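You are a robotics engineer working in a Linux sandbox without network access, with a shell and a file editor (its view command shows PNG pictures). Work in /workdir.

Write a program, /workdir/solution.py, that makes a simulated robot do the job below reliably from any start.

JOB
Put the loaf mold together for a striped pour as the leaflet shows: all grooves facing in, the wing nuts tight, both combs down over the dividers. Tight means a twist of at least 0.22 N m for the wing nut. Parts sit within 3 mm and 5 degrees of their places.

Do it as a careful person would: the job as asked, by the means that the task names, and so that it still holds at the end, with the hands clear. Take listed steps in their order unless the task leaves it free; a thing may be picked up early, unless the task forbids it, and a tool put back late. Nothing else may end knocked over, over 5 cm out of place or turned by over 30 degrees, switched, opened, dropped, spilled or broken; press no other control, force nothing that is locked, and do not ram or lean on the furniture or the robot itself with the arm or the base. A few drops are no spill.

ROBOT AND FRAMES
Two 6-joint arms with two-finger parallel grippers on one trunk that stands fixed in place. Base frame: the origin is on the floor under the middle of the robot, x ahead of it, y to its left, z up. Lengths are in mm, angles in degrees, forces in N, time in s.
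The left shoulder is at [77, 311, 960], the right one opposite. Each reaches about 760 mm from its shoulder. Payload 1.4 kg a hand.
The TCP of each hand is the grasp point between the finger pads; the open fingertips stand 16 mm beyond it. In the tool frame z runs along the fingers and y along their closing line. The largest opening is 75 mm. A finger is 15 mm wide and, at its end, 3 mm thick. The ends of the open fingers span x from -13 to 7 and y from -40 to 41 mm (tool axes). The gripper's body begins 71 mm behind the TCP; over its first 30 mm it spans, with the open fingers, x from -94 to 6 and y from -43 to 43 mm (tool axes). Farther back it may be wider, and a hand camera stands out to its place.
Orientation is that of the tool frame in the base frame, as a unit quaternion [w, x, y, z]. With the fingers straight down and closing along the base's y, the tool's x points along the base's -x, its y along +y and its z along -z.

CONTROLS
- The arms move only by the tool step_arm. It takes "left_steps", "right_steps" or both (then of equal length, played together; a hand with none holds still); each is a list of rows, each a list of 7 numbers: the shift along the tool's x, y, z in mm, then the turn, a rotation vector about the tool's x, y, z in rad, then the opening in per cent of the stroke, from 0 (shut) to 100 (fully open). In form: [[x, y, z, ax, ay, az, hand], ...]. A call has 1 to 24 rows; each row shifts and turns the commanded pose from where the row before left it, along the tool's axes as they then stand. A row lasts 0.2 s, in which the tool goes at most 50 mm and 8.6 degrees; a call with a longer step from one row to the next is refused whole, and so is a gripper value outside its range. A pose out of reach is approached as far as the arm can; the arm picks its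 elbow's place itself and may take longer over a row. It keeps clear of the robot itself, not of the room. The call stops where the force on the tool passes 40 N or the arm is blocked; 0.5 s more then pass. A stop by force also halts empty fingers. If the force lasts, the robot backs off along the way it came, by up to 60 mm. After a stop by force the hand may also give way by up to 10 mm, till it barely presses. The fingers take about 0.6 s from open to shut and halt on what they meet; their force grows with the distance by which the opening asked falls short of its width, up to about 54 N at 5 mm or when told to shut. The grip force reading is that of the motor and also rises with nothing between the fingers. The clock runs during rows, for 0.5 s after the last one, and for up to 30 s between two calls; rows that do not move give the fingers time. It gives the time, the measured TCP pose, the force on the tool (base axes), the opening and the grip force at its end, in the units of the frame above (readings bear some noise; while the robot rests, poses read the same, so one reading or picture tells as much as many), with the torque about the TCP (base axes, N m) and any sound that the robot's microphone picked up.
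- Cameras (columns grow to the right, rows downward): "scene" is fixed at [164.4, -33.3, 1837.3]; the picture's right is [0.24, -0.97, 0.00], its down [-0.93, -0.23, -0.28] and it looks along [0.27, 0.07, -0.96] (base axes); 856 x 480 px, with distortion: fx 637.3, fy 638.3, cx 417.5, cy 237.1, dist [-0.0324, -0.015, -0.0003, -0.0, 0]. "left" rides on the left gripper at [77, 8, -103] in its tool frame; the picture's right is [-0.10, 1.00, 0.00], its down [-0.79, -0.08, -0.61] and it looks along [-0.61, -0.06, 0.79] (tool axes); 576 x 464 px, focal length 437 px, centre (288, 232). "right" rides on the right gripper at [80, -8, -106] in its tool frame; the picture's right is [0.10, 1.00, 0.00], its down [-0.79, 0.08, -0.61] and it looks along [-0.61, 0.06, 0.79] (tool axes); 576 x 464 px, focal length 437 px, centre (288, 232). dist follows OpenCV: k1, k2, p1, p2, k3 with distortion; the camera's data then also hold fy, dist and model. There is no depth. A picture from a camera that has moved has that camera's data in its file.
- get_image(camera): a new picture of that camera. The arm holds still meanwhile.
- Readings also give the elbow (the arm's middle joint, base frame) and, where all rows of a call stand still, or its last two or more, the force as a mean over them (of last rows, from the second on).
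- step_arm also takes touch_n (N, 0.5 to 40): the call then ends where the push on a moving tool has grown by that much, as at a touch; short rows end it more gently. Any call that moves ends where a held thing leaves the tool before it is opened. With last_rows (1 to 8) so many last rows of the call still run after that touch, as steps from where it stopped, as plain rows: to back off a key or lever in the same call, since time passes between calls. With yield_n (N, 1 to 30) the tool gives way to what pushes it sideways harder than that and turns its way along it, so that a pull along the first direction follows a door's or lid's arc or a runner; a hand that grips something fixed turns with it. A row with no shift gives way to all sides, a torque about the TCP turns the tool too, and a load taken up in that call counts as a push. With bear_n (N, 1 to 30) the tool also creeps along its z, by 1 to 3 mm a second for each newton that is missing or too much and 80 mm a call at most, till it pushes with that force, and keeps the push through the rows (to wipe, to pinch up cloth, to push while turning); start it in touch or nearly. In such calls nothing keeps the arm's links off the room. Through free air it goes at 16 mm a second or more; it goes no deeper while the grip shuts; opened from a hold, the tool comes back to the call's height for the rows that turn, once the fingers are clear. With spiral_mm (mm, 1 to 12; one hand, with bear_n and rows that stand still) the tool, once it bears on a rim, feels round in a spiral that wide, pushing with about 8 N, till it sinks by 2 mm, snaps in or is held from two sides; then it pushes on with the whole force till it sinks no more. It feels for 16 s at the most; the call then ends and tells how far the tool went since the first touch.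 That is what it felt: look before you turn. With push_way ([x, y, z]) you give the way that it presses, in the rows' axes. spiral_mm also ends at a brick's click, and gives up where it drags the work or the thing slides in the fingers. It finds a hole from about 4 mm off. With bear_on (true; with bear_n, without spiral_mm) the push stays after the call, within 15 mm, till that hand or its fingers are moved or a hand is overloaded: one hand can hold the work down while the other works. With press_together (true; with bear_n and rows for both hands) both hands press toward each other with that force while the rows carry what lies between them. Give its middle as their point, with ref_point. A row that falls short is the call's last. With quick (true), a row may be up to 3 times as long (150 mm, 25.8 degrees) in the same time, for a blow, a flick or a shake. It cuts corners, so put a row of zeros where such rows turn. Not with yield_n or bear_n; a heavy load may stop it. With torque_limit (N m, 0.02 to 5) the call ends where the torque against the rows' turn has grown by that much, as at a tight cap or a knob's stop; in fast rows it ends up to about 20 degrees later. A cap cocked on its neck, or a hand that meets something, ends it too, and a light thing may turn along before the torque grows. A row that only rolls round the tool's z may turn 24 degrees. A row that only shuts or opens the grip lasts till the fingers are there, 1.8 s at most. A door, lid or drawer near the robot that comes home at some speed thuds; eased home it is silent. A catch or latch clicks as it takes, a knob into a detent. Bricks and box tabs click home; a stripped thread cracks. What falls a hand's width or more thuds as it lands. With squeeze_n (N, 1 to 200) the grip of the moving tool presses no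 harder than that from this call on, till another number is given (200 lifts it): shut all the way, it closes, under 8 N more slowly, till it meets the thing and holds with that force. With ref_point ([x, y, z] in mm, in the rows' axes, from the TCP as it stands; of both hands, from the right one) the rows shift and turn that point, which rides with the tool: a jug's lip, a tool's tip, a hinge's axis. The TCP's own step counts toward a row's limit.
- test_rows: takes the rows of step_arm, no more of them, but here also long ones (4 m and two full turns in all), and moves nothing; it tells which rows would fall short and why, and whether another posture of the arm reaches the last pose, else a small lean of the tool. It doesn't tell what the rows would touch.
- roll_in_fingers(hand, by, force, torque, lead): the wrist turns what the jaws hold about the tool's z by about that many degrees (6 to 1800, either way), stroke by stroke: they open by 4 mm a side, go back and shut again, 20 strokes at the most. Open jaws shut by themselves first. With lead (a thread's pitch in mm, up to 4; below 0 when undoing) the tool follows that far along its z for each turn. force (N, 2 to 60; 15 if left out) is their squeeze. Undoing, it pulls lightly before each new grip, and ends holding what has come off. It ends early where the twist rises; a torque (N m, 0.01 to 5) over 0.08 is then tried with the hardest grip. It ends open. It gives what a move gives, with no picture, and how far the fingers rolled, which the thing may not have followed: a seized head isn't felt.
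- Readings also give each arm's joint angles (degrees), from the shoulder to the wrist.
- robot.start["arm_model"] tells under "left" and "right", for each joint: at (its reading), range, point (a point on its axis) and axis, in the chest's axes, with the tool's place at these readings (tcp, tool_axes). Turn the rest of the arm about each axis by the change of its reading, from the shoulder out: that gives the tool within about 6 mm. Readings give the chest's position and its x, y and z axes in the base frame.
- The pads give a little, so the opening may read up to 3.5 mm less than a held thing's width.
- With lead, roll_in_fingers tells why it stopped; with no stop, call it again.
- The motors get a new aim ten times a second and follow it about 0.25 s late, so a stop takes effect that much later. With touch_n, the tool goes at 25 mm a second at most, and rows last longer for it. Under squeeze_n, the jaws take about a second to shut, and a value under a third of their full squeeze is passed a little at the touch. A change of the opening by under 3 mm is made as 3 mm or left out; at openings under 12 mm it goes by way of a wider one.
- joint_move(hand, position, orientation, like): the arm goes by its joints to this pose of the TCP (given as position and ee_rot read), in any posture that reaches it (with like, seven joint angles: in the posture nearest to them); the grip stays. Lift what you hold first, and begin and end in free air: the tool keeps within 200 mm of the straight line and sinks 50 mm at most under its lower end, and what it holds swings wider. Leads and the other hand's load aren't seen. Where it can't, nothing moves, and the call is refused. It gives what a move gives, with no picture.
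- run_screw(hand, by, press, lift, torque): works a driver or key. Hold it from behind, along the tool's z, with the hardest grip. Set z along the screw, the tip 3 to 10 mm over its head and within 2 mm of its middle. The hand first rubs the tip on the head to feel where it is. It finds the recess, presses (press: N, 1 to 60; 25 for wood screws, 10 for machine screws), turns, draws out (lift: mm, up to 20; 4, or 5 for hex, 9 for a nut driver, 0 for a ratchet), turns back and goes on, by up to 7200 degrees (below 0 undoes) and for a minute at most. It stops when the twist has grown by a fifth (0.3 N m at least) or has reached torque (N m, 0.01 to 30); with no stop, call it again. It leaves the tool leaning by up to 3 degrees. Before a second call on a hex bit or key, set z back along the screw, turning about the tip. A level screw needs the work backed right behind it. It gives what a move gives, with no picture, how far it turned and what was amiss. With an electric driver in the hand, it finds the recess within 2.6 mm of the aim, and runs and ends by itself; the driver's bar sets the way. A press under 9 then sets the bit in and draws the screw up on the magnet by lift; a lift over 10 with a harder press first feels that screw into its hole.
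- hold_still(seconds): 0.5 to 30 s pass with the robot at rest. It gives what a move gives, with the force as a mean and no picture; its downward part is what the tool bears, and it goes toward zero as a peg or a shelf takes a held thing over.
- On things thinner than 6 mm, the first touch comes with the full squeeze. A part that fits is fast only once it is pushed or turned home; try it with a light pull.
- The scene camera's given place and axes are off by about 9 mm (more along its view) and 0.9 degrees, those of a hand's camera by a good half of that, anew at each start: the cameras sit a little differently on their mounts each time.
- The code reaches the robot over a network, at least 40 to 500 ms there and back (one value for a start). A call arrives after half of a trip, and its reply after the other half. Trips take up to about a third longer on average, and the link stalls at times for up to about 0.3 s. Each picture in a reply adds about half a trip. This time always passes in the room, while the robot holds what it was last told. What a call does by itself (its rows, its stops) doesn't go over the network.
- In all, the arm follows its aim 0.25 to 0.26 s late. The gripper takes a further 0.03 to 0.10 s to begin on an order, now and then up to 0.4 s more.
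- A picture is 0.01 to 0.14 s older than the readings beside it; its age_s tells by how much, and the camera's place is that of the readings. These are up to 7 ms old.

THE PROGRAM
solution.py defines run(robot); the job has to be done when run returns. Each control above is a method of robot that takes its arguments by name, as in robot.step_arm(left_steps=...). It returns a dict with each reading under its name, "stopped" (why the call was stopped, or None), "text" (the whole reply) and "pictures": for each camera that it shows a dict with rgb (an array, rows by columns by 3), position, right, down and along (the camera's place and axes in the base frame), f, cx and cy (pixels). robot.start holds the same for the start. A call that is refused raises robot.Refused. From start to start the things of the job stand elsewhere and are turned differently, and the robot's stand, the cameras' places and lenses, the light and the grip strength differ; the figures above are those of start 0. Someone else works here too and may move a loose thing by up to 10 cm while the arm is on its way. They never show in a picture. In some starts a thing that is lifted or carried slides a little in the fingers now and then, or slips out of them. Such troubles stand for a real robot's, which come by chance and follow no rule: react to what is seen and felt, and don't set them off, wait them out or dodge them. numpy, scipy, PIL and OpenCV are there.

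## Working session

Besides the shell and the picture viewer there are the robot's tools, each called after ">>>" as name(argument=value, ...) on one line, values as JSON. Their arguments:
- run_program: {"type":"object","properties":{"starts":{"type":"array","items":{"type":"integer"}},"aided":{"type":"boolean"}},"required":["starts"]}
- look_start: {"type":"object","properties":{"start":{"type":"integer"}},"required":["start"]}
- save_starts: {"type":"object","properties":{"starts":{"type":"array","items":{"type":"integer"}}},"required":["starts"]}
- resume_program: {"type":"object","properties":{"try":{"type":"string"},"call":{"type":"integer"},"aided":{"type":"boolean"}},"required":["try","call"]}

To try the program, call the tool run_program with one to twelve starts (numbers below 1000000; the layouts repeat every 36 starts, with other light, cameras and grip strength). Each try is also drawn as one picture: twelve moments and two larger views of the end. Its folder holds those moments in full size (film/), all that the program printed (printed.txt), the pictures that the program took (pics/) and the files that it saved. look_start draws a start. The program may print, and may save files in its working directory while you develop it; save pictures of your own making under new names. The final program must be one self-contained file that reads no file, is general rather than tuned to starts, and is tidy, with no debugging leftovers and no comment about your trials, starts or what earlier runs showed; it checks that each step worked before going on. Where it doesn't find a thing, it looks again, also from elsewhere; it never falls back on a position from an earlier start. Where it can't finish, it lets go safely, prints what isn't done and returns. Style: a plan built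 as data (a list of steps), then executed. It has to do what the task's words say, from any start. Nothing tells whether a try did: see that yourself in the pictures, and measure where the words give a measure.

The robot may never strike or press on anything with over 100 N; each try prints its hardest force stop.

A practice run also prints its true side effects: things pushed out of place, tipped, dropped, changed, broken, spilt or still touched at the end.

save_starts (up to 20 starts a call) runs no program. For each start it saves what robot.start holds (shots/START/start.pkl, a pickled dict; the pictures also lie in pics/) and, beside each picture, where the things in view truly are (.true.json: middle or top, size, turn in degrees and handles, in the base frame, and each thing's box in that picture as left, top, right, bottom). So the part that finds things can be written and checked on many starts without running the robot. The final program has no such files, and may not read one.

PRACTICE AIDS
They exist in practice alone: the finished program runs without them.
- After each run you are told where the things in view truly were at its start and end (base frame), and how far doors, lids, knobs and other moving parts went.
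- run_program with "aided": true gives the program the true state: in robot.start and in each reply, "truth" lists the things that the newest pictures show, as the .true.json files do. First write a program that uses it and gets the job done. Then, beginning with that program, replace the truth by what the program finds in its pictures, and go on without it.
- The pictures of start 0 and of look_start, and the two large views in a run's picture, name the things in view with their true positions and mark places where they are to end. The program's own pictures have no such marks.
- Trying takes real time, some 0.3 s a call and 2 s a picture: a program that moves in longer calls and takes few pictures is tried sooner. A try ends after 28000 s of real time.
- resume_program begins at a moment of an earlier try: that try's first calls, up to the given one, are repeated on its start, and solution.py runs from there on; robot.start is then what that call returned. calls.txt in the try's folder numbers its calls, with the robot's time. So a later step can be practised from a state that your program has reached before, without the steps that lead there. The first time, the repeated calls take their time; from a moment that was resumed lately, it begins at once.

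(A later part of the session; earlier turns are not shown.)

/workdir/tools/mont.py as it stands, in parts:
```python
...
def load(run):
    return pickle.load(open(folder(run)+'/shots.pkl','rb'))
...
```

```bash
cd /workdir; cat src/fit.py src/gripper.py
```

```text
# ---------------------------------------------------------------- pictures

CHROMA = {'white': (0.0, 0.0), 'wood': (0.19, -0.30), 'blue': (-0.25, 0.22), 'teal': (-0.70, 0.04),
          'pink': (0.46, 0.17), 'yellow': (0.16, -0.85)}
CHROMA_SPREAD = {'white': 0.07, 'wood': 0.08, 'blue': 0.09, 'teal': 0.19, 'pink': 0.16, 'yellow': 0.19}
CLASSES = list(CHROMA) + ['dark']


def camera_frame(picture):
    R = np.column_stack([picture['right'], picture['down'], picture['along']])
    return frame(Rotation.from_matrix(R).as_matrix(), picture['position'])


def log_chroma(image):
    v = np.log(image + 8)
    return v[..., 0] - v[..., 1], v[..., 2] - v[..., 1]


def colour_cast(rgb):
    """The camera's tint, from where the wood and the neutral surfaces lie in chroma."""
    small = cv2.blur(rgb.astype(np.float32), (5, 5))[::4, ::4]
    a, b = log_chroma(small[small.max(-1) > 45])
    hist = np.histogram2d(a, b, 120, [[-0.6, 0.6], [-0.7, 0.5]])[0]
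    hist = np.sqrt(cv2.GaussianBlur(hist, (0, 0), 2.0))
    best = (-1.0, 0.0, 0.0)
    for i in range(-12, 19):
        for j in range(-20, 13):
            score = sum(w * hist[int(round(CHROMA[c][0] * 100)) + 60 + i, int(round(CHROMA[c][1] * 100)) + 70 + j]
                        for c, w in (('white', 2.0), ('wood', 1.0), ('blue', 0.3)))
            best = max(best, (score, i / 100, j / 100))
    return np.array(best[1:])


class View:
    """A picture whose camera rides on `holder` at `mount`."""

    def __init__(self, picture, holder, mount, cast, gap=None):
        self.holder, self.mount, self.gap = holder, mount, gap
        self.f = np.array([picture['f'], picture.get('fy') or picture['f']])
        self.centre = np.array([picture['cx'], picture['cy']]) - 0.5
        self.dist = picture.get('dist')
        self.rgb = np.ascontiguousarray(picture['rgb'][..., :3])
        self.size = np.array(self.rgb.shape[1::-1])
        self.smooth = cv2.GaussianBlur(self.rgb.astype(np.float32), (0, 0), 0.6)
        a, b = log_chroma(cv2.GaussianBlur(self.smooth, (0, 0), 0.6))
        a, b = a - cast[0], b - cast[1]
        like = np.stack([np.exp(-0.5 * np.sqrt(((a - u) ** 2 + (b - v) ** 2) / CHROMA_SPREAD[c] ** 2 + 1) * 3)
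                         for c, (u, v) in CHROMA.items()], -1) + 1e-9
        like /= like.sum(-1, keepdims=True)
        bright = self.smooth.max(-1)
        limit = 0.5 * np.percentile(bright[::4, ::4], 85)
        light = 1 / (1 + np.exp(np.clip((limit - bright) / (0.1 * limit), -20, 20)))
        dark = like[..., :1] * (1 - light[..., None])
        like[..., :1] -= dark
        self.classes = np.concatenate([like, dark], -1).astype(np.float32)
        self.blockers = []

    @property
    def T(self):
        return self.holder.T @ self.mount

    def share(self, colour):
        return np.ascontiguousarray(self.classes[..., CLASSES.index(colour)])

    def pixels(self, points):
        """Pixels of points given in the camera's frame."""
        xy = points[..., :2] / np.maximum(points[..., 2:], 1.0)
        if self.dist is not None:
            r2 = np.minimum((xy ** 2).sum(-1, keepdims=True), 1.5)
            xy = xy * (1 + self.dist[0] * r2 + self.dist[1] * r2 ** 2 + self.dist[4] * r2 ** 3)
        return xy * self.f + self.centre

    def project(self, points):
        return self.pixels(apply(inv(self.T), points))

    def inside(self, uv, margin=2):
        return ((uv >= margin) & (uv <= self.size - 1 - margin)).all(-1)

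    def on_level(self, uv, z):
        """Where the rays through these pixels meet the horizontal plane at z."""
        xy = seen = (np.asarray(uv, float) - self.centre) / self.f
        for _ in range(4 if self.dist is not None else 0):
            r2 = (xy ** 2).sum(-1, keepdims=True)
            xy = seen / (1 + self.dist[0] * r2 + self.dist[1] * r2 ** 2 + self.dist[4] * r2 ** 3)
        T = self.T
        d = np.concatenate([xy, np.ones_like(xy[..., :1])], -1) @ T[:3, :3].T
        return T[:3, 3] + d * (z - T[2, 3]) / np.minimum(d[..., 2:], -1e-3)


def lookup(image, uv):
    uv = uv.astype(np.float32)
    flat = uv.reshape(-1, 2)
    rows = np.resize(flat, (len(flat) // 1024 + 1, 1024, 2))
    out = cv2.remap(image, rows, None, cv2.INTER_LINEAR, borderMode=cv2.BORDER_REPLICATE)
    return out.reshape(-1, *image.shape[2:])[:len(flat)].reshape(uv.shape[:-1] + image.shape[2:])


def ray_spans(boxes, origin, direction):
    inverse_direction = 1 / np.where(np.abs(direction) < 1e-9, 1e-9, direction)[:, None]
    t0 = (boxes[None, :, 0] - origin[:, None]) * inverse_direction
    t1 = (boxes[None, :, 1] - origin[:, None]) * inverse_direction
    return np.minimum(t0, t1).max(-1), np.maximum(t0, t1).min(-1)


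def sight(points, eye, bodies, colour=None):
    """Which points are hidden from the eye, and which have that colour behind them."""
    hidden, backed = np.zeros(len(points), bool), np.zeros(len(points), bool)
    way = eye - points
    length = np.linalg.norm(way, axis=1)
    way = way / length[:, None]
    for body in bodies:
        R = body.T[:3, :3]
        p, d = (points - body.T[:3, 3]) @ R, way @ R
        near, far = ray_spans(body.shape.bounds[None], p, d)
        hit = np.flatnonzero(far[:, 0] > near[:, 0])
        if len(hit):
            near, far = ray_spans(body.shape.boxes, p[hit], d[hit])
            hidden[hit] |= ((far > np.maximum(near, 0) + 0.6) & (near < length[hit, None] - 20)).any(1)
            if body.shape.colour == colour:
                backed[hit] |= (np.minimum(far, -1) > near).any(1)
    return hidden, backed


# ---------------------------------------------------------------- fitting outlines

SPACING = 5.0
PEAKS = 5


def outline(shape, eye):
    """Edges, their face normals and whether they belong to a bare metal rod, as seen from the eye."""
    corner = shape.normals.sum(1)
    way = eye - shape.edges.mean(1)
    tangent_point = np.cross(shape.edges[:, 1] - shape.edges[:, 0], way)
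    tangent_point *= np.sign((tangent_point * corner).sum(1))[:, None]
    crease = (np.einsum('ijk,ik->ij', shape.normals, way) > 0).all(1)
    bulge = np.where(crease[:, None], corner, tangent_point)
    bulge = bulge / (np.linalg.norm(bulge, axis=1, keepdims=True) + 1e-9) - corner
    square = np.abs((shape.normals[:, 0] * shape.normals[:, 1]).sum(1)) < 0.01
    edges, normals = [shape.edges + (shape.rounding * bulge * square[:, None])[:, None]], [shape.normals]
    for x, y, z0, z1, r in shape.rods:
        toward = unit([eye[0] - x, eye[1] - y, 0])
        for side in (np.cross(Z, toward), -np.cross(Z, toward)):
            edges.append(np.array([[[x, y, z0], [x, y, z1]]]) + side * r)
            normals.append(np.array([[unit(side + toward), unit(side - toward)]]))
    edges = np.concatenate(edges)
    return edges, np.concatenate(normals), np.arange(len(edges)) >= len(shape.edges)


class Trace:
    """Points along one body's edges in one view, with the image edges found across each."""

    def __init__(self, view, body, bodies, reach, spacing=SPACING):
        self.view, self.body, self.count = view, body, 0
        to_camera = inv(view.T) @ body.T
        eye = inv(to_camera)[:3, 3]
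        edges, normals, rod = outline(body.shape, eye)
        way = eye - edges.mean(1)
        distance = np.linalg.norm(way, axis=1)
        facing = np.einsum('ijk,ik->ij', normals, way) > 0
        span = edges[:, 1] - edges[:, 0]
        length = np.linalg.norm(span, axis=1)
        n = np.ceil(length * view.f[0] / distance / spacing).astype(int) * facing.any(1)
        e = np.repeat(np.arange(len(n)), n)
        along = (np.arange(len(e)) - np.repeat(np.cumsum(n) - n, n) + 0.5) / n[e]
        P = edges[e, 0] + span[e] * along[:, None]
        Q = apply(to_camera, P)
        uv = view.pixels(Q)
        step = view.pixels(Q + (span[e] / n[e, None]) @ to_camera[:3, :3].T) - uv
        size = np.linalg.norm(step, axis=1)
        keep = np.flatnonzero((Q[:, 2] > 30) & view.inside(uv, 3) & (size * n[e] > 1.5))
        if not len(keep):
            return
        proud = P[keep] + normals[e[keep]].sum(1) * body.shape.rounding
        hidden, backed = sight(apply(body.T, proud), view.T[:3, 3], list(bodies) + view.blockers, body.shape.colour)
        keep, backed = keep[~hidden], backed[~hidden]
        if not len(keep):
            return
        e, P, Q, uv, size = e[keep], P[keep], Q[keep], uv[keep], size[keep]
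        tangent = step[keep] / size[:, None]
        across = np.column_stack([-tangent[:, 1], tangent[:, 0]])
        outward = view.pixels(Q + normals[e].sum(1) @ to_camera[:3, :3].T * 0.2) - uv
        across *= np.where((outward * across).sum(1) < 0, -1, 1)[:, None]
        self.count, self.edge, self.points, self.uv, self.across = len(e), e, P, uv, across
        self.weight = np.minimum(1, size / SPACING) * np.where(rod[e], 0.6, 1)
        self.rim = ~facing[e].all(1)
        self._find_peaks(tangent, reach, self.rim & ~backed & ~rod[e], rod[e], np.minimum(size * n[e] / 4, 1.8))
        g = across * view.f / Q[:, 2:]
        g = np.column_stack([g, -(g * Q[:, :2]).sum(1) / Q[:, 2]])
        gb, gh = g @ to_camera[:3, :3], g @ view.mount[:3, :3].T
        self.by_body = np.hstack([gb, np.cross(P, gb)])
        self.by_holder = -np.hstack([gh, np.cross(apply(view.mount, Q), gh)])

    def _find_peaks(self, tangent, reach, contour, rod, width):
        view = self.view
        t = np.arange(-reach - 3, reach + 4, dtype=float)
        line = self.uv[:, None] + self.across[:, None] * t[None, :, None]
        side = (tangent * width[:, None])[:, None]
        colour = (lookup(view.smooth, line - side) + lookup(view.smooth, line) + lookup(view.smooth, line + side)) / 3
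        slope = np.linalg.norm(colour[:, 2:] - colour[:, :-2], axis=-1)
        contrast = slope[:, 2:-2] / (colour[:, 3:-3].mean(-1) + 40)
        a, b, c = slope[:, 1:-3], slope[:, 2:-2], slope[:, 3:-1]
        strength = contrast ** 2 / (contrast ** 2 + 0.09 ** 2) * ((b >= a) & (b > c)) * view.inside(line[:, 3:-3])
        own = lookup(view.share(self.body.shape.colour), line)
        inner, outer = own[:, 1:-5], own[:, 5:-1]
        gate = np.where(contour[:, None], inner * (1 - 0.7 * outer), np.maximum(inner, outer))
        strength *= np.where(rod[:, None], 0.6, 0.1 + 0.9 * gate)
        place = t[3:-3] + np.clip(0.5 * (a - c) / np.minimum(a - 2 * b + c, -1e-6), -0.5, 0.5)
        best = np.argsort(-strength, axis=1)[:, :PEAKS]
        self.offsets = np.take_along_axis(place, best, 1)
        self.strengths = np.take_along_axis(strength, best, 1)

    def support(self, tolerance=1.3):
        """Per point, how well an image edge lies under it."""
        return (np.minimum(self.strengths / 0.25, 1) * (np.abs(self.offsets) < tolerance)).max(1)


class Tie:
    """A belief that `body` stands at `T` in `anchor`'s frame, with spreads in mm and degrees along its own axes."""

    def __init__(self, body, anchor, T, mm, degrees, about=None):
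        self.body, self.anchor, self.T = body, anchor, T
        spread = np.concatenate([np.broadcast_to(mm, 3), np.radians(np.broadcast_to(degrees, 3))])
        self.root = np.diag(1 / spread) @ (np.eye(6) if about is None else adjoint(inv(about)))


def adjoint(T):
    R, p = T[:3, :3], T[:3, 3]
    A = np.zeros((6, 6))
    A[:3, :3] = A[3:, 3:] = R
    A[:3, 3:] = np.cross(p, R.T).T
    return A


def twist(T):
    return np.concatenate([T[:3, 3], rotvec(T[:3, :3])])


def untwist(x):
    return frame(rot(x[3:]), x[:3])


class Problem:
    """The fit, linearised about the present poses of the tied bodies."""

    CLUTTER = 0.04

    def __init__(self, traces, ties):
        self.free = list({id(t.body): t.body for t in ties}.values())
        slot = {id(b): slice(6 * i, 6 * i + 6) for i, b in enumerate(self.free)}
        size = 6 * len(self.free)
        self.slot, self.H, self.g = slot, np.eye(size) * 1e-9, np.zeros(size)
        for tie in ties:
            relative = tie.body.T if tie.anchor is None else inv(tie.anchor.T) @ tie.body.T
            J = np.zeros((6, size))
            J[:, slot[id(tie.body)]] = tie.root
            if id(tie.anchor) in slot:
                J[:, slot[id(tie.anchor)]] = -tie.root @ adjoint(inv(relative))
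            self.H += J.T @ J
            self.g -= J.T @ tie.root @ twist(inv(tie.T) @ relative)
        self.mean = np.linalg.solve(self.H, self.g)
        blocks = [np.zeros((0, size))]
        for trace in traces:
            J = np.zeros((trace.count, size))
            for body, part in ((trace.body, trace.by_body), (trace.view.holder, trace.by_holder)):
                if id(body) in slot:
                    J[:, slot[id(body)]] += part
            blocks.append(J)
        self.J = np.concatenate(blocks)
        self.offsets = np.concatenate([np.zeros((0, PEAKS))] + [t.offsets for t in traces])
        self.strengths = np.concatenate([np.zeros((0, PEAKS))] + [t.strengths for t in traces])
        self.weight = np.concatenate([[]] + [t.weight for t in traces])
        self.information = self.H

    def _likeness(self, x, blur):
        return self.strengths * np.exp(-0.5 * ((self.offsets - (self.J @ x)[:, None]) / blur) ** 2)

    def settle(self, x, blurs):
        for blur in blurs:
            like = self._likeness(x, blur)
            total = like.sum(1)
            aim = (like * self.offsets).sum(1) / (total + 1e-12)
            w = self.weight * total / (total + self.CLUTTER) / max(blur, 1.0) ** 2
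            self.information = self.H + (self.J.T * w) @ self.J
            x = np.linalg.solve(self.information, self.g + self.J.T @ (w * aim))
        return x

    def merit(self, x, blur):
        d = x - self.mean
        return self.weight @ np.log1p(self._likeness(x, blur).sum(1) / 0.15) - d @ self.H @ d

    def search(self, reach, tries=1500):
        """Draw poses from the beliefs and settle the most promising ones."""
        rng = np.random.default_rng(0)
        some = rng.permutation(len(self.weight))[:500]
        draws = self.mean + np.linalg.solve(np.linalg.cholesky(self.H).T, rng.normal(size=(len(self.g), tries))).T
        blur = max(1.5, reach / 10)
        t = np.arange(-reach - 1, reach + 2)
        profile = (self.strengths[some, :, None] * np.exp(-0.5 * ((self.offsets[some, :, None] - t) / blur) ** 2)).max(1)
        index = np.clip(np.rint(draws @ self.J[some].T).astype(int) + reach + 1, 0, len(t) - 1)
        score = (profile * self.weight[some, None])[np.arange(len(some)), index].sum(1)
        starts = [np.zeros(len(self.g))] + list(draws[np.argsort(-score)[:8]])
        blurs = np.repeat(np.geomspace(blur * 1.3, 1.3, 4), 2)
        return max((self.settle(x, blurs) for x in starts), key=lambda x: self.merit(x, 1.5))

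    def move(self, x):
        for body in self.free:
            body.T = body.T @ untwist(x[self.slot[id(body)]])

    def covariance(self, body):
        return np.linalg.inv(self.information)[self.slot[id(body)], self.slot[id(body)]]


def traces_of(views, targets, bodies, reach, spacing=SPACING):
    made = (Trace(view, body, bodies, reach, spacing) for view in views for body in targets)
    return [trace for trace in made if trace.count]


def fit(views, targets, bodies, ties, reach=12):
    """Move the tied bodies till the targets' edges lie on the pictures' edges; `bodies` may hide them."""
    while reach > 6:
        problem = Problem(traces_of(views, targets, bodies, reach, 7.0), ties)
        problem.move(problem.search(reach))
        reach = reach * 2 // 5
    for blurs in ((2.0, 1.5, 1.2, 1.0, 1.0), (1.0, 0.8, 0.7, 0.7)):
        traces = traces_of(views, targets, bodies, 5)
        problem = Problem(traces, ties)
        x = problem.settle(np.zeros(len(problem.g)), blurs)
        problem.move(x)
    start = 0
    for trace in traces:
        trace.offsets = trace.offsets - (problem.J[start:start + trace.count] @ x)[:, None]
        start += trace.count
    problem.traces = traces
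    return problem


def evidence(traces, body):
    """The share of a body's visible edges that the pictures bear out, and how much edge was in view."""
    mine = [t for t in traces if t.body is body]
    seen = sum(t.weight.sum() for t in mine)
    return sum(t.weight @ t.support() for t in mine) / max(seen, 1e-6), seen

# ---------------------------------------------------------------- the gripper

STROKE = 75.0
# A finger's outer front edge, inner back edge and inner front edge: x, distance from the pad, z.
FINGER_OUTER = [(6.7, 2.2, 13.4), (6.7, 3.05, 10), (6.8, 4.2, 3), (6.9, 5.55, -5), (7.0, 7.1, -14), (7.2, 11.05, -24),
                (7.3, 15.5, -35), (7.5, 20.0, -46)]
FINGER_BACK = [(-5.1, 0, 13.4), (-8.0, 0, 10), (-12.7, 0, 5), (-18.25, 0.1, -1), (-23.3, 0.4, -7), (-28.4, 0.7, -13),
               (-33.5, 1.0, -19), (-38.5, 1.3, -25)]
FINGER_INNER = [(6.7, 0, 13.4), (6.9, 0.35, -5), (7.3, 2.2, -35)]
# Slabs that enclose a finger: upper z, lower z, reach toward -x, thickness.
FINGER_SLABS = [(14.5, 10, 8, 3.2), (10, 4, 14, 4.3), (4, -4, 21, 5.7), (-4, -14, 30, 7.4), (-14, -22, 37, 10.5),
                (-22, -30, 45, 13.8), (-30, -38, 56, 17), (-38, -48, 74, 21), (-48, -71, 94, 26)]
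HAND_BOXES = [([-94, -50, -101], [10, 50, -62]), ([-84, -40, -205], [-6, 40, -101])]


def finger_shape(s):
    A, B, C = (np.array(line) * [1, s, 1] for line in (FINGER_OUTER, FINGER_BACK, FINGER_INNER))
    edges = [[A[0], C[0]], [C[0], B[0]], C[:2], C[1:]]
    normals = [[X, Z], [-s * Y, Z], [X, -s * Y], [X, -s * Y]]
    for k in range(len(A) - 1):
        edges += [A[k:k + 2], B[k:k + 2]]
        normals += [[X, s * unit(np.cross(X, A[k + 1] - A[k]))], [-s * Y, unit(np.cross(Y, B[k + 1] - B[k]))]]
    boxes = [([-back, min(0, s * thick), lo], [7.5, max(0, s * thick), hi]) for hi, lo, back, thick in FINGER_SLABS]
    return Shape('dark', boxes, edges, normals)


FINGERS = {s: finger_shape(s) for s in (-1, 1)}


def gripper_boxes(gap, camera=None, grow=0.0):
    boxes = [FINGERS[s].boxes + [0, s * gap / 2, 0] for s in (-1, 1)] + [np.array(HAND_BOXES, float)]
    if camera is not None:
        boxes.append(np.array([[camera - 18, camera + [22, 18, 14]], [[-6, -18, -135], [camera[0], 18, -108]]]))
    return np.concatenate(boxes) + np.array([[-grow], [grow]])


class Glove:
    """A gripper as something that hides what lies behind it."""

    def __init__(self, tool, gap, camera=None, grow=0.5):
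        self.tool, self.shape = tool, Shape('dark', gripper_boxes(gap, camera, grow))

    @property
    def T(self):
        return self.tool.T


def calibrate_mount(pictures, gaps, given, cast):
    """The camera's true place on the gripper, from how the fingers lie in its pictures."""
    camera = Body('camera', given.copy())
    views = [View(picture, camera, np.eye(4), cast, gap) for picture, gap in zip(pictures, gaps)]
    ties = [Tie(camera, None, given, 6.0, 0.3)]
    for reach in (55, 20, 8, 5, 5):
        traces = [trace for view in views for s in (-1, 1)
                  for trace in traces_of([view], [Body('finger', frame(None, s * view.gap / 2 * Y), FINGERS[s])], [], reach)]
        problem = Problem(traces, ties)
        problem.move(problem.search(reach, 3000) if reach > 6 else problem.settle(np.zeros(6), (1.5, 1, 1, 0.8)))
    return camera.T, float(np.mean(np.concatenate([trace.support() for trace in traces])))
```

```bash
cd /workdir; cat exp/mini.py exp/e3.py exp/t_dims.py exp/t_ba.py tools/dbg.py tools/mont.py; ls /tmp/ba1.pkl; ls shots/0 shots/0/pics; cat shots/0/pics/*scene.true.json | head -150
```

```text
import pickle
np.set_printoptions(precision=1,suppress=True,linewidth=200)
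class Mini:
    def __init__(s,robot):
        s.r=robot; s.last=robot.start; s.shots=[]
        s.cmd={h:s.pose(h) for h in SIDE}; s.open={h:100 for h in SIDE}
        s.mount={h:inv(s.pose(h))@s.cam(robot.start['pictures'][h]) for h in SIDE}
    def cam(s,p): return frame(np.column_stack([p['right'],p['down'],p['along']]),p['position'])
    def q(s,h): return np.delete(s.last[h+'_joint angles'],2)
    def pose(s,h):
        q=s.last[h+'_ee_rot']; return frame(Rotation.from_quat([*q[1:],q[0]]).as_matrix(),s.last[h+'_position'])
    def send(s,h,poses,opening=None,**kw):
        if opening is not None: s.open[h]=opening
        rows=[]; T=s.cmd[h]
        for P in poses:
            D=inv(T)@P; rows.append([*map(float,D[:3,3]),*map(float,rotvec(D[:3,:3])),s.open[h]]); T=P
        for i in range(0,len(rows),24):
            s.last=s.r.step_arm(**{h+'_steps':rows[i:i+24]},**kw)
            if s.last['stopped']:
                print('STOP',h,s.last['stopped']); s.cmd[h]=s.pose(h); return False
        s.cmd[h]=T
        return True
    def line(s,h,T,mm=30,deg=6,hold=0,**kw):
        d,a=apart(s.cmd[h],T); n=max(1,math.ceil(max(d/mm,a/deg)))
        return s.send(h,[between(s.cmd[h],T,(i+1)/n) for i in range(n)]+[T]*hold,**kw)
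    def joints(s,h,T,**kw):
        q0=inverse(h,s.cmd[h]); q1=inverse(h,T); n=1
        while True:
            P=[forward(h,q0+(q1-q0)*i/n) for i in range(n+1)]
            if all(apart(a,b)[0]<40 and apart(a,b)[1]<8 for a,b in zip(P,P[1:])): break
            n+=1
        return s.send(h,P[1:],**kw)
    def high(s,h,T,z=930):
        A=s.cmd[h]
        if A[2,3]<z:
            U=shifted(A,[0,0,z-A[2,3]])
            if slack(inverse(h,U))>0: s.joints(h,U)
        if T[2,3]<z:
            U=shifted(T,[0,0,z-T[2,3]])
            if slack(inverse(h,U))>0: s.joints(h,U)
        s.joints(h,T)
    def shot(s,c,tag=''):
        r=s.r.get_image(camera=c); p=dict(r['pictures'][c]); p['tag']=tag; p['camera']=c; p['truth']=r.get('truth')
        p['read']={k:v for k,v in s.last.items() if k not in('pictures','text','truth','arm_model')}
        s.shots.append(p); return p
    def save(s): pickle.dump(s.shots,open('shots.pkl','wb'))
    def view(s,h,target,az,el,dist,zmin=850,row=130):
        d=level(az)*math.cos(math.radians(el))-Z*math.sin(math.radians(el)); best=(3,None)
        for roll in range(0,360,15):
            R=axes_zy(d,Z if el<89 else X)@_rz(math.radians(roll))@_rx(-math.atan((232-row)/436.6))
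            T=frame(R,np.array(target)-d*dist)@inv(s.mount[h])
            pts=apply(T,[[0,40,16],[0,-40,16],[-94,43,-71],[-94,-43,-71],[95,0,-107],[-44,40,-166],[-44,-40,-166]])
            if pts[:,2].min()<zmin: continue
            sc=min(slack(inverse(h,T)),20)+T[2,2]*-5
            if sc>best[0] and slack(inverse(h,T))>2: best=(sc,T)
        return best[1]
def run(robot):
    m=Mini(robot); rng=np.random.default_rng(1)
    home={h:m.pose(h) for h in SIDE}
    tr={t['name']:t for t in robot.start['truth']}
    for h in SIDE:
        for o in (100,80,60,40,20,0,100):
            m.send(h,[m.cmd[h]]*3,o); m.shot(h,f'open{o}'); print(h,o,m.last[h+'_finger_gap'],m.last[h+'_grasp_force'])
    for h in SIDE:
        n=0
        tg=[tr['mold base']['centre'],tr['mold wall board' if h=='left' else 'mold divider board']['centre']]
        while n<22:
            t=np.array(tg[n%2])+[*rng.uniform(-60,60,2),0]
            T=m.view(h,t,rng.uniform(-100,100),rng.uniform(35,88),rng.uniform(220,380),zmin=865,row=170)
            if T is None or T[0,3]>tg[1][0]+60: continue
            m.high(h,T); m.shot(h,'cal'); n+=1
        m.high(h,home[h])
    m.shot('scene','scene')
    # look at the left hand with the right camera
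    for yaw in (0,-90,60):
        A=frame(turn(Z,yaw)@TOOL_DOWN,[330,100,900]); 
        if slack(inverse('left',A))<2: continue
        m.high('left',A)
        T=m.view('right',A[:3,3]+[0,0,50],70,15,330,zmin=850,row=170)
        if T is not None: m.high('right',T); m.shot('right',f'hand{yaw}')
    m.high('right',home['right'])
    b=tr['mold base']; B=frame(turn(Z,b['yaw']),b['centre'])
    st=min([apply(B,[i*75,j*59,0]) for i in(-1,1) for j in(-1,1)],key=lambda p:np.linalg.norm(p-shoulder('left')))
    G=frame(TOOL_DOWN,[st[0]-6,st[1],812])
    m.high('left',shifted(G,[0,0,60])); m.line('left',G,10); m.shot('left','stud'); m.send('left',[G]*5,0); print(m.last['left_finger_gap'])
    for k in range(8):
        m.line('left',shifted(m.cmd['left'],[-8,8,0]),4); print(m.pose('left')[:3,3]-m.cmd['left'][:3,3],m.last['left_force'])
    m.shot('left','moved'); m.send('left',[m.cmd['left']]*4,60); m.line('left',shifted(m.cmd['left'],[0,0,90])); m.shot('scene')
    m.save()
__name__='x'; exec(open('/workdir/exp/t_ba.py').read())
sets=[setup(['5_0','4'],0),setup(['5_8'],8)]; T0=pickle.load(open('/tmp/ba0.pkl','rb'))
D=dict(DIM); keys=list(D)
def setshapes(D):
    S=part_shapes(D)
    for bodies,_ in sets:
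        for b in bodies: b.shape=S[b.kind]
for (bodies,views),k in zip(sets,(0,8)):
    for v,T in zip(views,T0[k]): v.holder.T=T
    for b in bodies: b.T0=b.T.copy()
fs=0
for it in range(12):
    setshapes(D); SS=[part_shapes({**D,k:D[k]+.001}) for k in keys]
    n=len(keys)+1; H=np.eye(n)*1/2**2; g=np.zeros(n); keep=[]
    for bodies,views in sets:
        ties=[Tie(v.holder,None,v.read,8,3) for v in views]+[Tie(b,None,b.T0,[.5,.5,.02] if b.truth['tilt']<3 else 3,[.02,.02,.4] if b.truth['tilt']==0 else 4) for b in bodies]
        if it in (0,2):
            for v in views: fit([v],bodies,bodies,[Tie(v.holder,None,v.read,4,2.5)],40)
        bl=[2,2,1.5,1.5,1.2,1.2,1,1,.8,.8,.7,.7][it]
        T=traces_of(views,bodies,bodies,8); P=Problem(T,ties); x=P.settle(np.zeros(len(P.g)),[bl]*2)
        like=P._likeness(x,bl); tot=like.sum(1); aim=(like*P.offsets).sum(1)/(tot+1e-12); w=P.weight*tot/(tot+.04); Js=[]
        for t in T:
            eye=apply(inv(t.body.T),t.view.T[:3,3]); e0=outline(t.body.shape,eye)[0][t.edge]; a=np.linalg.norm(t.points-e0[:,0],axis=1)/np.linalg.norm(e0[:,1]-e0[:,0],axis=1)
            J=np.zeros((t.count,n))
            for k,S in enumerate(SS):
                e=outline(S[t.body.kind],eye)[0][t.edge]; J[:,k]=((e[:,0]+(e[:,1]-e[:,0])*a[:,None]-t.points)/.001*t.by_body[:,:3]).sum(1)
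            J[:,-1]=((t.uv-t.view.centre)*t.across).sum(1)/100; Js.append(J)
        Js=np.concatenate(Js); A=P.H+(P.J.T*w)@P.J; B=(P.J.T*w)@Js; b=P.g+P.J.T@(w*aim)
        H+=(Js.T*w)@Js-B.T@np.linalg.solve(A,B); g+=Js.T@(w*aim)-B.T@np.linalg.solve(A,b); keep.append((P,A,B,b,np.mean(np.concatenate([t.support(.8) for t in T]))))
    for k in ('bl','bw','wl','rl','rw'): H[keys.index(k),keys.index(k)]+=1e7
    H[-1,-1]+=1e7*(it<8)
    d=np.linalg.solve(H,g)
    for P,A,B,b,_ in keep: P.move(np.linalg.solve(A,b-B@d))
    for k,v in zip(keys,d): D[k]+=v
    for _,views in sets:
        for v in views: v.f=v.f*(1+d[-1]/100)
    if it%3==2: print(it,[round(float(k[-1]),2) for k in keep],views[0].f,{k:round(float(v),2) for k,v in D.items()})
for bodies,views in sets:
    for b in bodies: print(b.kind,twist(inv(b.T0)@b.T)*[1,1,1,57.3,57.3,57.3])
pickle.dump([[(v.hand,v.q,v.read,v.holder.T) for v in views] for _,views in sets],open('/tmp/ba1.pkl','wb'))
setshapes(D); bodies,views=sets[0]
grid([overlay(views[i],bodies,bodies,1.5,(0,0,576,350)) for i in (0,40,45,47,50,60)],2)
for f in ('src/kin','src/shapes','src/fit','src/gripper','tools/dbg'): exec(open(f'/workdir/{f}.py').read())
def setup(runs,start):
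    S=load(runs[0]); mounts={}; casts={}
    for h,i0 in (('left',0),('right',7)):
        M=inv(read_pose(S[i0]['read'],h))@camera_frame(S[i0]); casts[h]=np.median([colour_cast(s['rgb']) for s in S if s['camera']==h][:12],0)
        mounts[h],sup=calibrate_mount(S[i0:i0+4],[s['read'][h+'_finger_gap'] for s in S[i0:i0+4]],M,casts[h]); print(h,mounts[h][:3,3],sup,casts[h])
    shots=[s for s in S if s['tag']=='cal']+[s for r in runs[1:] for s in load(r) if int(s['tag']) not in (13,14,15)]
    bodies=truth_bodies(all_truth(start)); views=[]
    for s in shots:
        h=s['camera']; tool=Body('tool',read_pose(s['read'],h)); v=View(s,tool,mounts[h],casts[h]); v.blockers=[Glove(tool,75)]
        v.read=tool.T.copy(); v.hand=h; v.q=np.delete(s['read'][h+'_joint angles'],2); views.append(v)
    return bodies,views
if __name__=='__main__':
  out={}
  for runs,start in ((['5_0','4'],0),(['5_8'],8)):
    bodies,views=setup(runs,start); t0=time.time()
    for v in views:
        P=fit([v],bodies,bodies,[Tie(v.holder,None,v.read,5,2.5)],50)
        v.ok=np.mean(np.concatenate([t.support() for t in P.traces])) if P.traces else 0
    print(time.time()-t0,np.array([v.ok for v in views]))
    out[start]=[v.holder.T for v in views]
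    if start==0: grid([overlay(v,bodies,bodies) for v in views[0:60:10]],3)
    for v in views[::3]:
        print(v.hand,round(v.ok,2),v.q,v.holder.T[:3,3]-v.read[:3,3],np.degrees(rotvec(v.read[:3,:3].T@v.holder.T[:3,:3])))
  pickle.dump(out,open('/tmp/ba0.pkl','wb'))
# debugging helpers (exec after the sources)
import sys,pickle,json,glob
sys.path.insert(0,'/workdir/tools')
from mont import load,grid,folder
np.set_printoptions(precision=2,suppress=True,linewidth=220)
def overlay(view,targets,bodies,sc=1,crop=None):
    im=cv2.resize(np.ascontiguousarray(view.rgb[:,:,::-1]),None,fx=sc,fy=sc,interpolation=cv2.INTER_CUBIC)
    for t in traces_of([view],targets,bodies,4,3.0):
        for u,s in zip((t.uv+.5)*sc-.5,t.support()):
            c=(0,255,0) if s>.5 else (0,0,255)
            x,y=int(u[0]+.5),int(u[1]+.5); im[y:y+1+(sc>1.5),x:x+1+(sc>1.5)]=c
    if crop: im=im[int(crop[1]*sc):int(crop[3]*sc),int(crop[0]*sc):int(crop[2]*sc)]
    return np.ascontiguousarray(im)
def truth_bodies(truth):
    o=[]
    for t in truth:
        k=t['name'].split()[-1]
        if k in('nut','leaflet'): continue
        yaw=t['yaw']+{'plate':-90,'comb':90,'board':90}.get(k,0)
        b=Body(k,frame(turn(Z,yaw),[*t['centre'][:2],t['foot_top_z'][0]])); b.truth=t; o.append(b)
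    return o
def all_truth(s):
    th={}
    for c in ('scene','left','right'):
        for t in json.load(open(f'/workdir/shots/{s%36}/pics/000_{c}.true.json'))['things']: th[(t['name'],tuple(t['centre']))]=t
    return list(th.values())
def read_pose(r,h):
    q=r[h+'_ee_rot']; return frame(Rotation.from_quat([*q[1:],q[0]]).as_matrix(),r[h+'_position'])
def classpic(v):
    pal=np.array([[255,255,255],[60,130,190],[200,80,0],[160,160,0],[180,80,255],[0,255,255],[40,40,40]],np.float32)
    return (v.classes@pal).astype(np.uint8)
import sys,pickle,cv2,numpy as np,glob
def load(run):
    return pickle.load(open(folder(run)+'/shots.pkl','rb'))
def folder(run):
    r=str(run).split('_')
    return sorted(glob.glob(f'/workdir/runs/{int(r[0]):03d}_'+('start'+r[1] if len(r)>1 else '*')))[0]
def grid(ims,cols,out='/workdir/pics/a.png'):
    h=max(i.shape[0] for i in ims); w=max(i.shape[1] for i in ims)
    ims=[cv2.copyMakeBorder(i,0,h-i.shape[0],0,w-i.shape[1],0) for i in ims]
    while len(ims)%cols: ims.append(np.zeros_like(ims[0]))
    cv2.imwrite(out,np.vstack([np.hstack(ims[i:i+cols]) for i in range(0,len(ims),cols)]))
if __name__=='__main__':
    S=load(sys.argv[1]); idx=eval(sys.argv[2]); sc=float(sys.argv[4]) if len(sys.argv)>4 else 1
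    ims=[]
    for i in idx:
        im=cv2.resize(S[i]['rgb'][:,:,::-1],None,fx=sc,fy=sc,interpolation=cv2.INTER_AREA if sc<1 else cv2.INTER_CUBIC); cv2.putText(im,f"{i}:{S[i]['tag']}",(3,im.shape[0]-6),0,0.5,(0,255,255),1); ims.append(im)
    grid(ims,int(sys.argv[3]))
/tmp/ba1.pkl
shots/0:
pics
start.pkl

shots/0/pics:
000_left.json
000_left.png
000_left.true.json
000_right.json
000_right.png
000_right.true.json
000_scene.json
000_scene.png
000_scene.true.json
{"time_s": 0.0, "things": [{"name": "mold base", "centre": [456.0, 103.0, 789.0], "size": [270.0, 160.0, 98.0], "yaw": 27.0, "tilt": 0, "foot_top_z": [740.0, 838.0], "box": [333, 159, 455, 323]}, {"name": "long wall", "centre": [508.0, 485.0, 783.0], "size": [250.0, 22.0, 70.0], "yaw": -177.0, "tilt": 0, "foot_top_z": [748.0, 818.0], "box": [161, 89, 224, 231]}, {"name": "grooved end plate", "centre": [547.0, 346.0, 783.0], "size": [12.0, 111.0, 70.0], "yaw": -91.0, "tilt": 0, "foot_top_z": [748.0, 818.0], "box": [256, 121, 290, 192]}, {"name": "long wall", "centre": [484.0, 420.0, 783.0], "size": [250.0, 22.0, 70.0], "yaw": -1.0, "tilt": 0, "foot_top_z": [748.0, 818.0], "box": [186, 108, 257, 252]}, {"name": "grooved end plate", "centre": [417.0, 349.0, 783.0], "size": [12.0, 111.0, 70.0], "yaw": -91.0, "tilt": 0, "foot_top_z": [748.0, 818.0], "box": [230, 187, 268, 258]}, {"name": "divider", "centre": [506.0, -113.0, 790.0], "size": [209.0, 3.0, 85.0], "yaw": 0.0, "tilt": 2, "foot_top_z": [748.0, 833.0], "box": [506, 168, 535, 297]}, {"name": "divider", "centre": [506.0, -153.0, 790.0], "size": [209.0, 3.0, 85.0], "yaw": 0.0, "tilt": 2, "foot_top_z": [748.0, 833.0], "box": [528, 173, 558, 302]}, {"name": "divider", "centre": [506.0, -193.0, 790.0], "size": [209.0, 3.0, 85.0], "yaw": 0.0, "tilt": 2, "foot_top_z":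 [748.0, 833.0], "box": [551, 179, 582, 307]}, {"name": "spacer comb", "centre": [521.0, -250.0, 767.0], "size": [8.0, 144.0, 38.0], "yaw": -90.0, "tilt": 0, "foot_top_z": [748.0, 786.0], "box": [586, 204, 608, 288]}, {"name": "spacer comb", "centre": [521.0, -295.0, 767.0], "size": [8.0, 144.0, 38.0], "yaw": -90.0, "tilt": 0, "foot_top_z": [748.0, 786.0], "box": [611, 210, 633, 294]}, {"name": "wing nut", "centre": [496.0, -351.0, 747.0], "size": [35.0, 15.0, 19.0], "yaw": 34.0, "tilt": 90, "foot_top_z": [740.0, 755.0], "box": [641, 266, 657, 284]}, {"name": "wing nut", "centre": [321.0, -348.0, 747.0], "size": [35.0, 15.0, 19.0], "yaw": 76.0, "tilt": 90, "foot_top_z": [740.0, 755.0], "box": [623, 365, 644, 381]}, {"name": "wing nut", "centre": [642.0, -183.0, 747.0], "size": [35.0, 15.0, 19.0], "yaw": -111.0, "tilt": 90, "foot_top_z": [740.0, 755.0], "box": [558, 173, 576, 188]}, {"name": "wing nut", "centre": [324.0, -178.0, 747.0], "size": [35.0, 15.0, 19.0], "yaw": 73.0, "tilt": 90, "foot_top_z": [740.0, 755.0], "box": [525, 340, 545, 356]}, {"name": "mold wall board", "centre": [483.0, 392.0, 750.0], "size": [240.0, 280.0, 20.0], "yaw": -91.0, "tilt": 0, "foot_top_z": [740.0, 760.0], "box": [156, 113, 329, 280]}, {"name": "mold divider board", "centre": [481.0, -210.0, 754.0], "size": [240.0, 280.0, 28.0], "yaw": -90.0, "tilt": 0, "foot_top_z": [740.0, 768.0], "box": [484, 179, 646, 360]}]}
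```

View /workdir/start0/pics/000_scene.png

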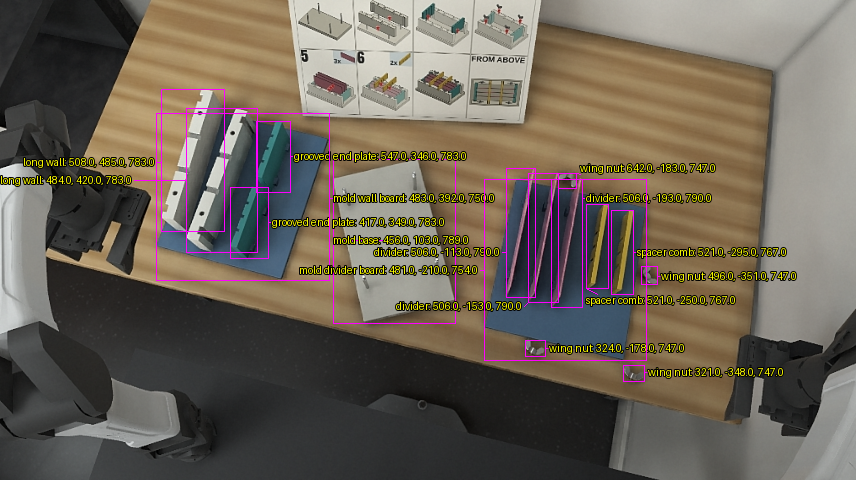

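```bash
cd /workdir; python3 tools/mont.py 4 "[13,14,15,16,17,18]" 3; python3 - <<'E'
import sys; sys.path.insert(0,'tools')
from mont import *
S=load('4'); print(len(S), [s['camera'] for s in S])
E
```

```text
24 ['left', 'left', 'left', 'left', 'left', 'left', 'left', 'left', 'left', 'left', 'left', 'left', 'left', 'left', 'left', 'left', 'right', 'right', 'right', 'right', 'right', 'right', 'right', 'right']
```

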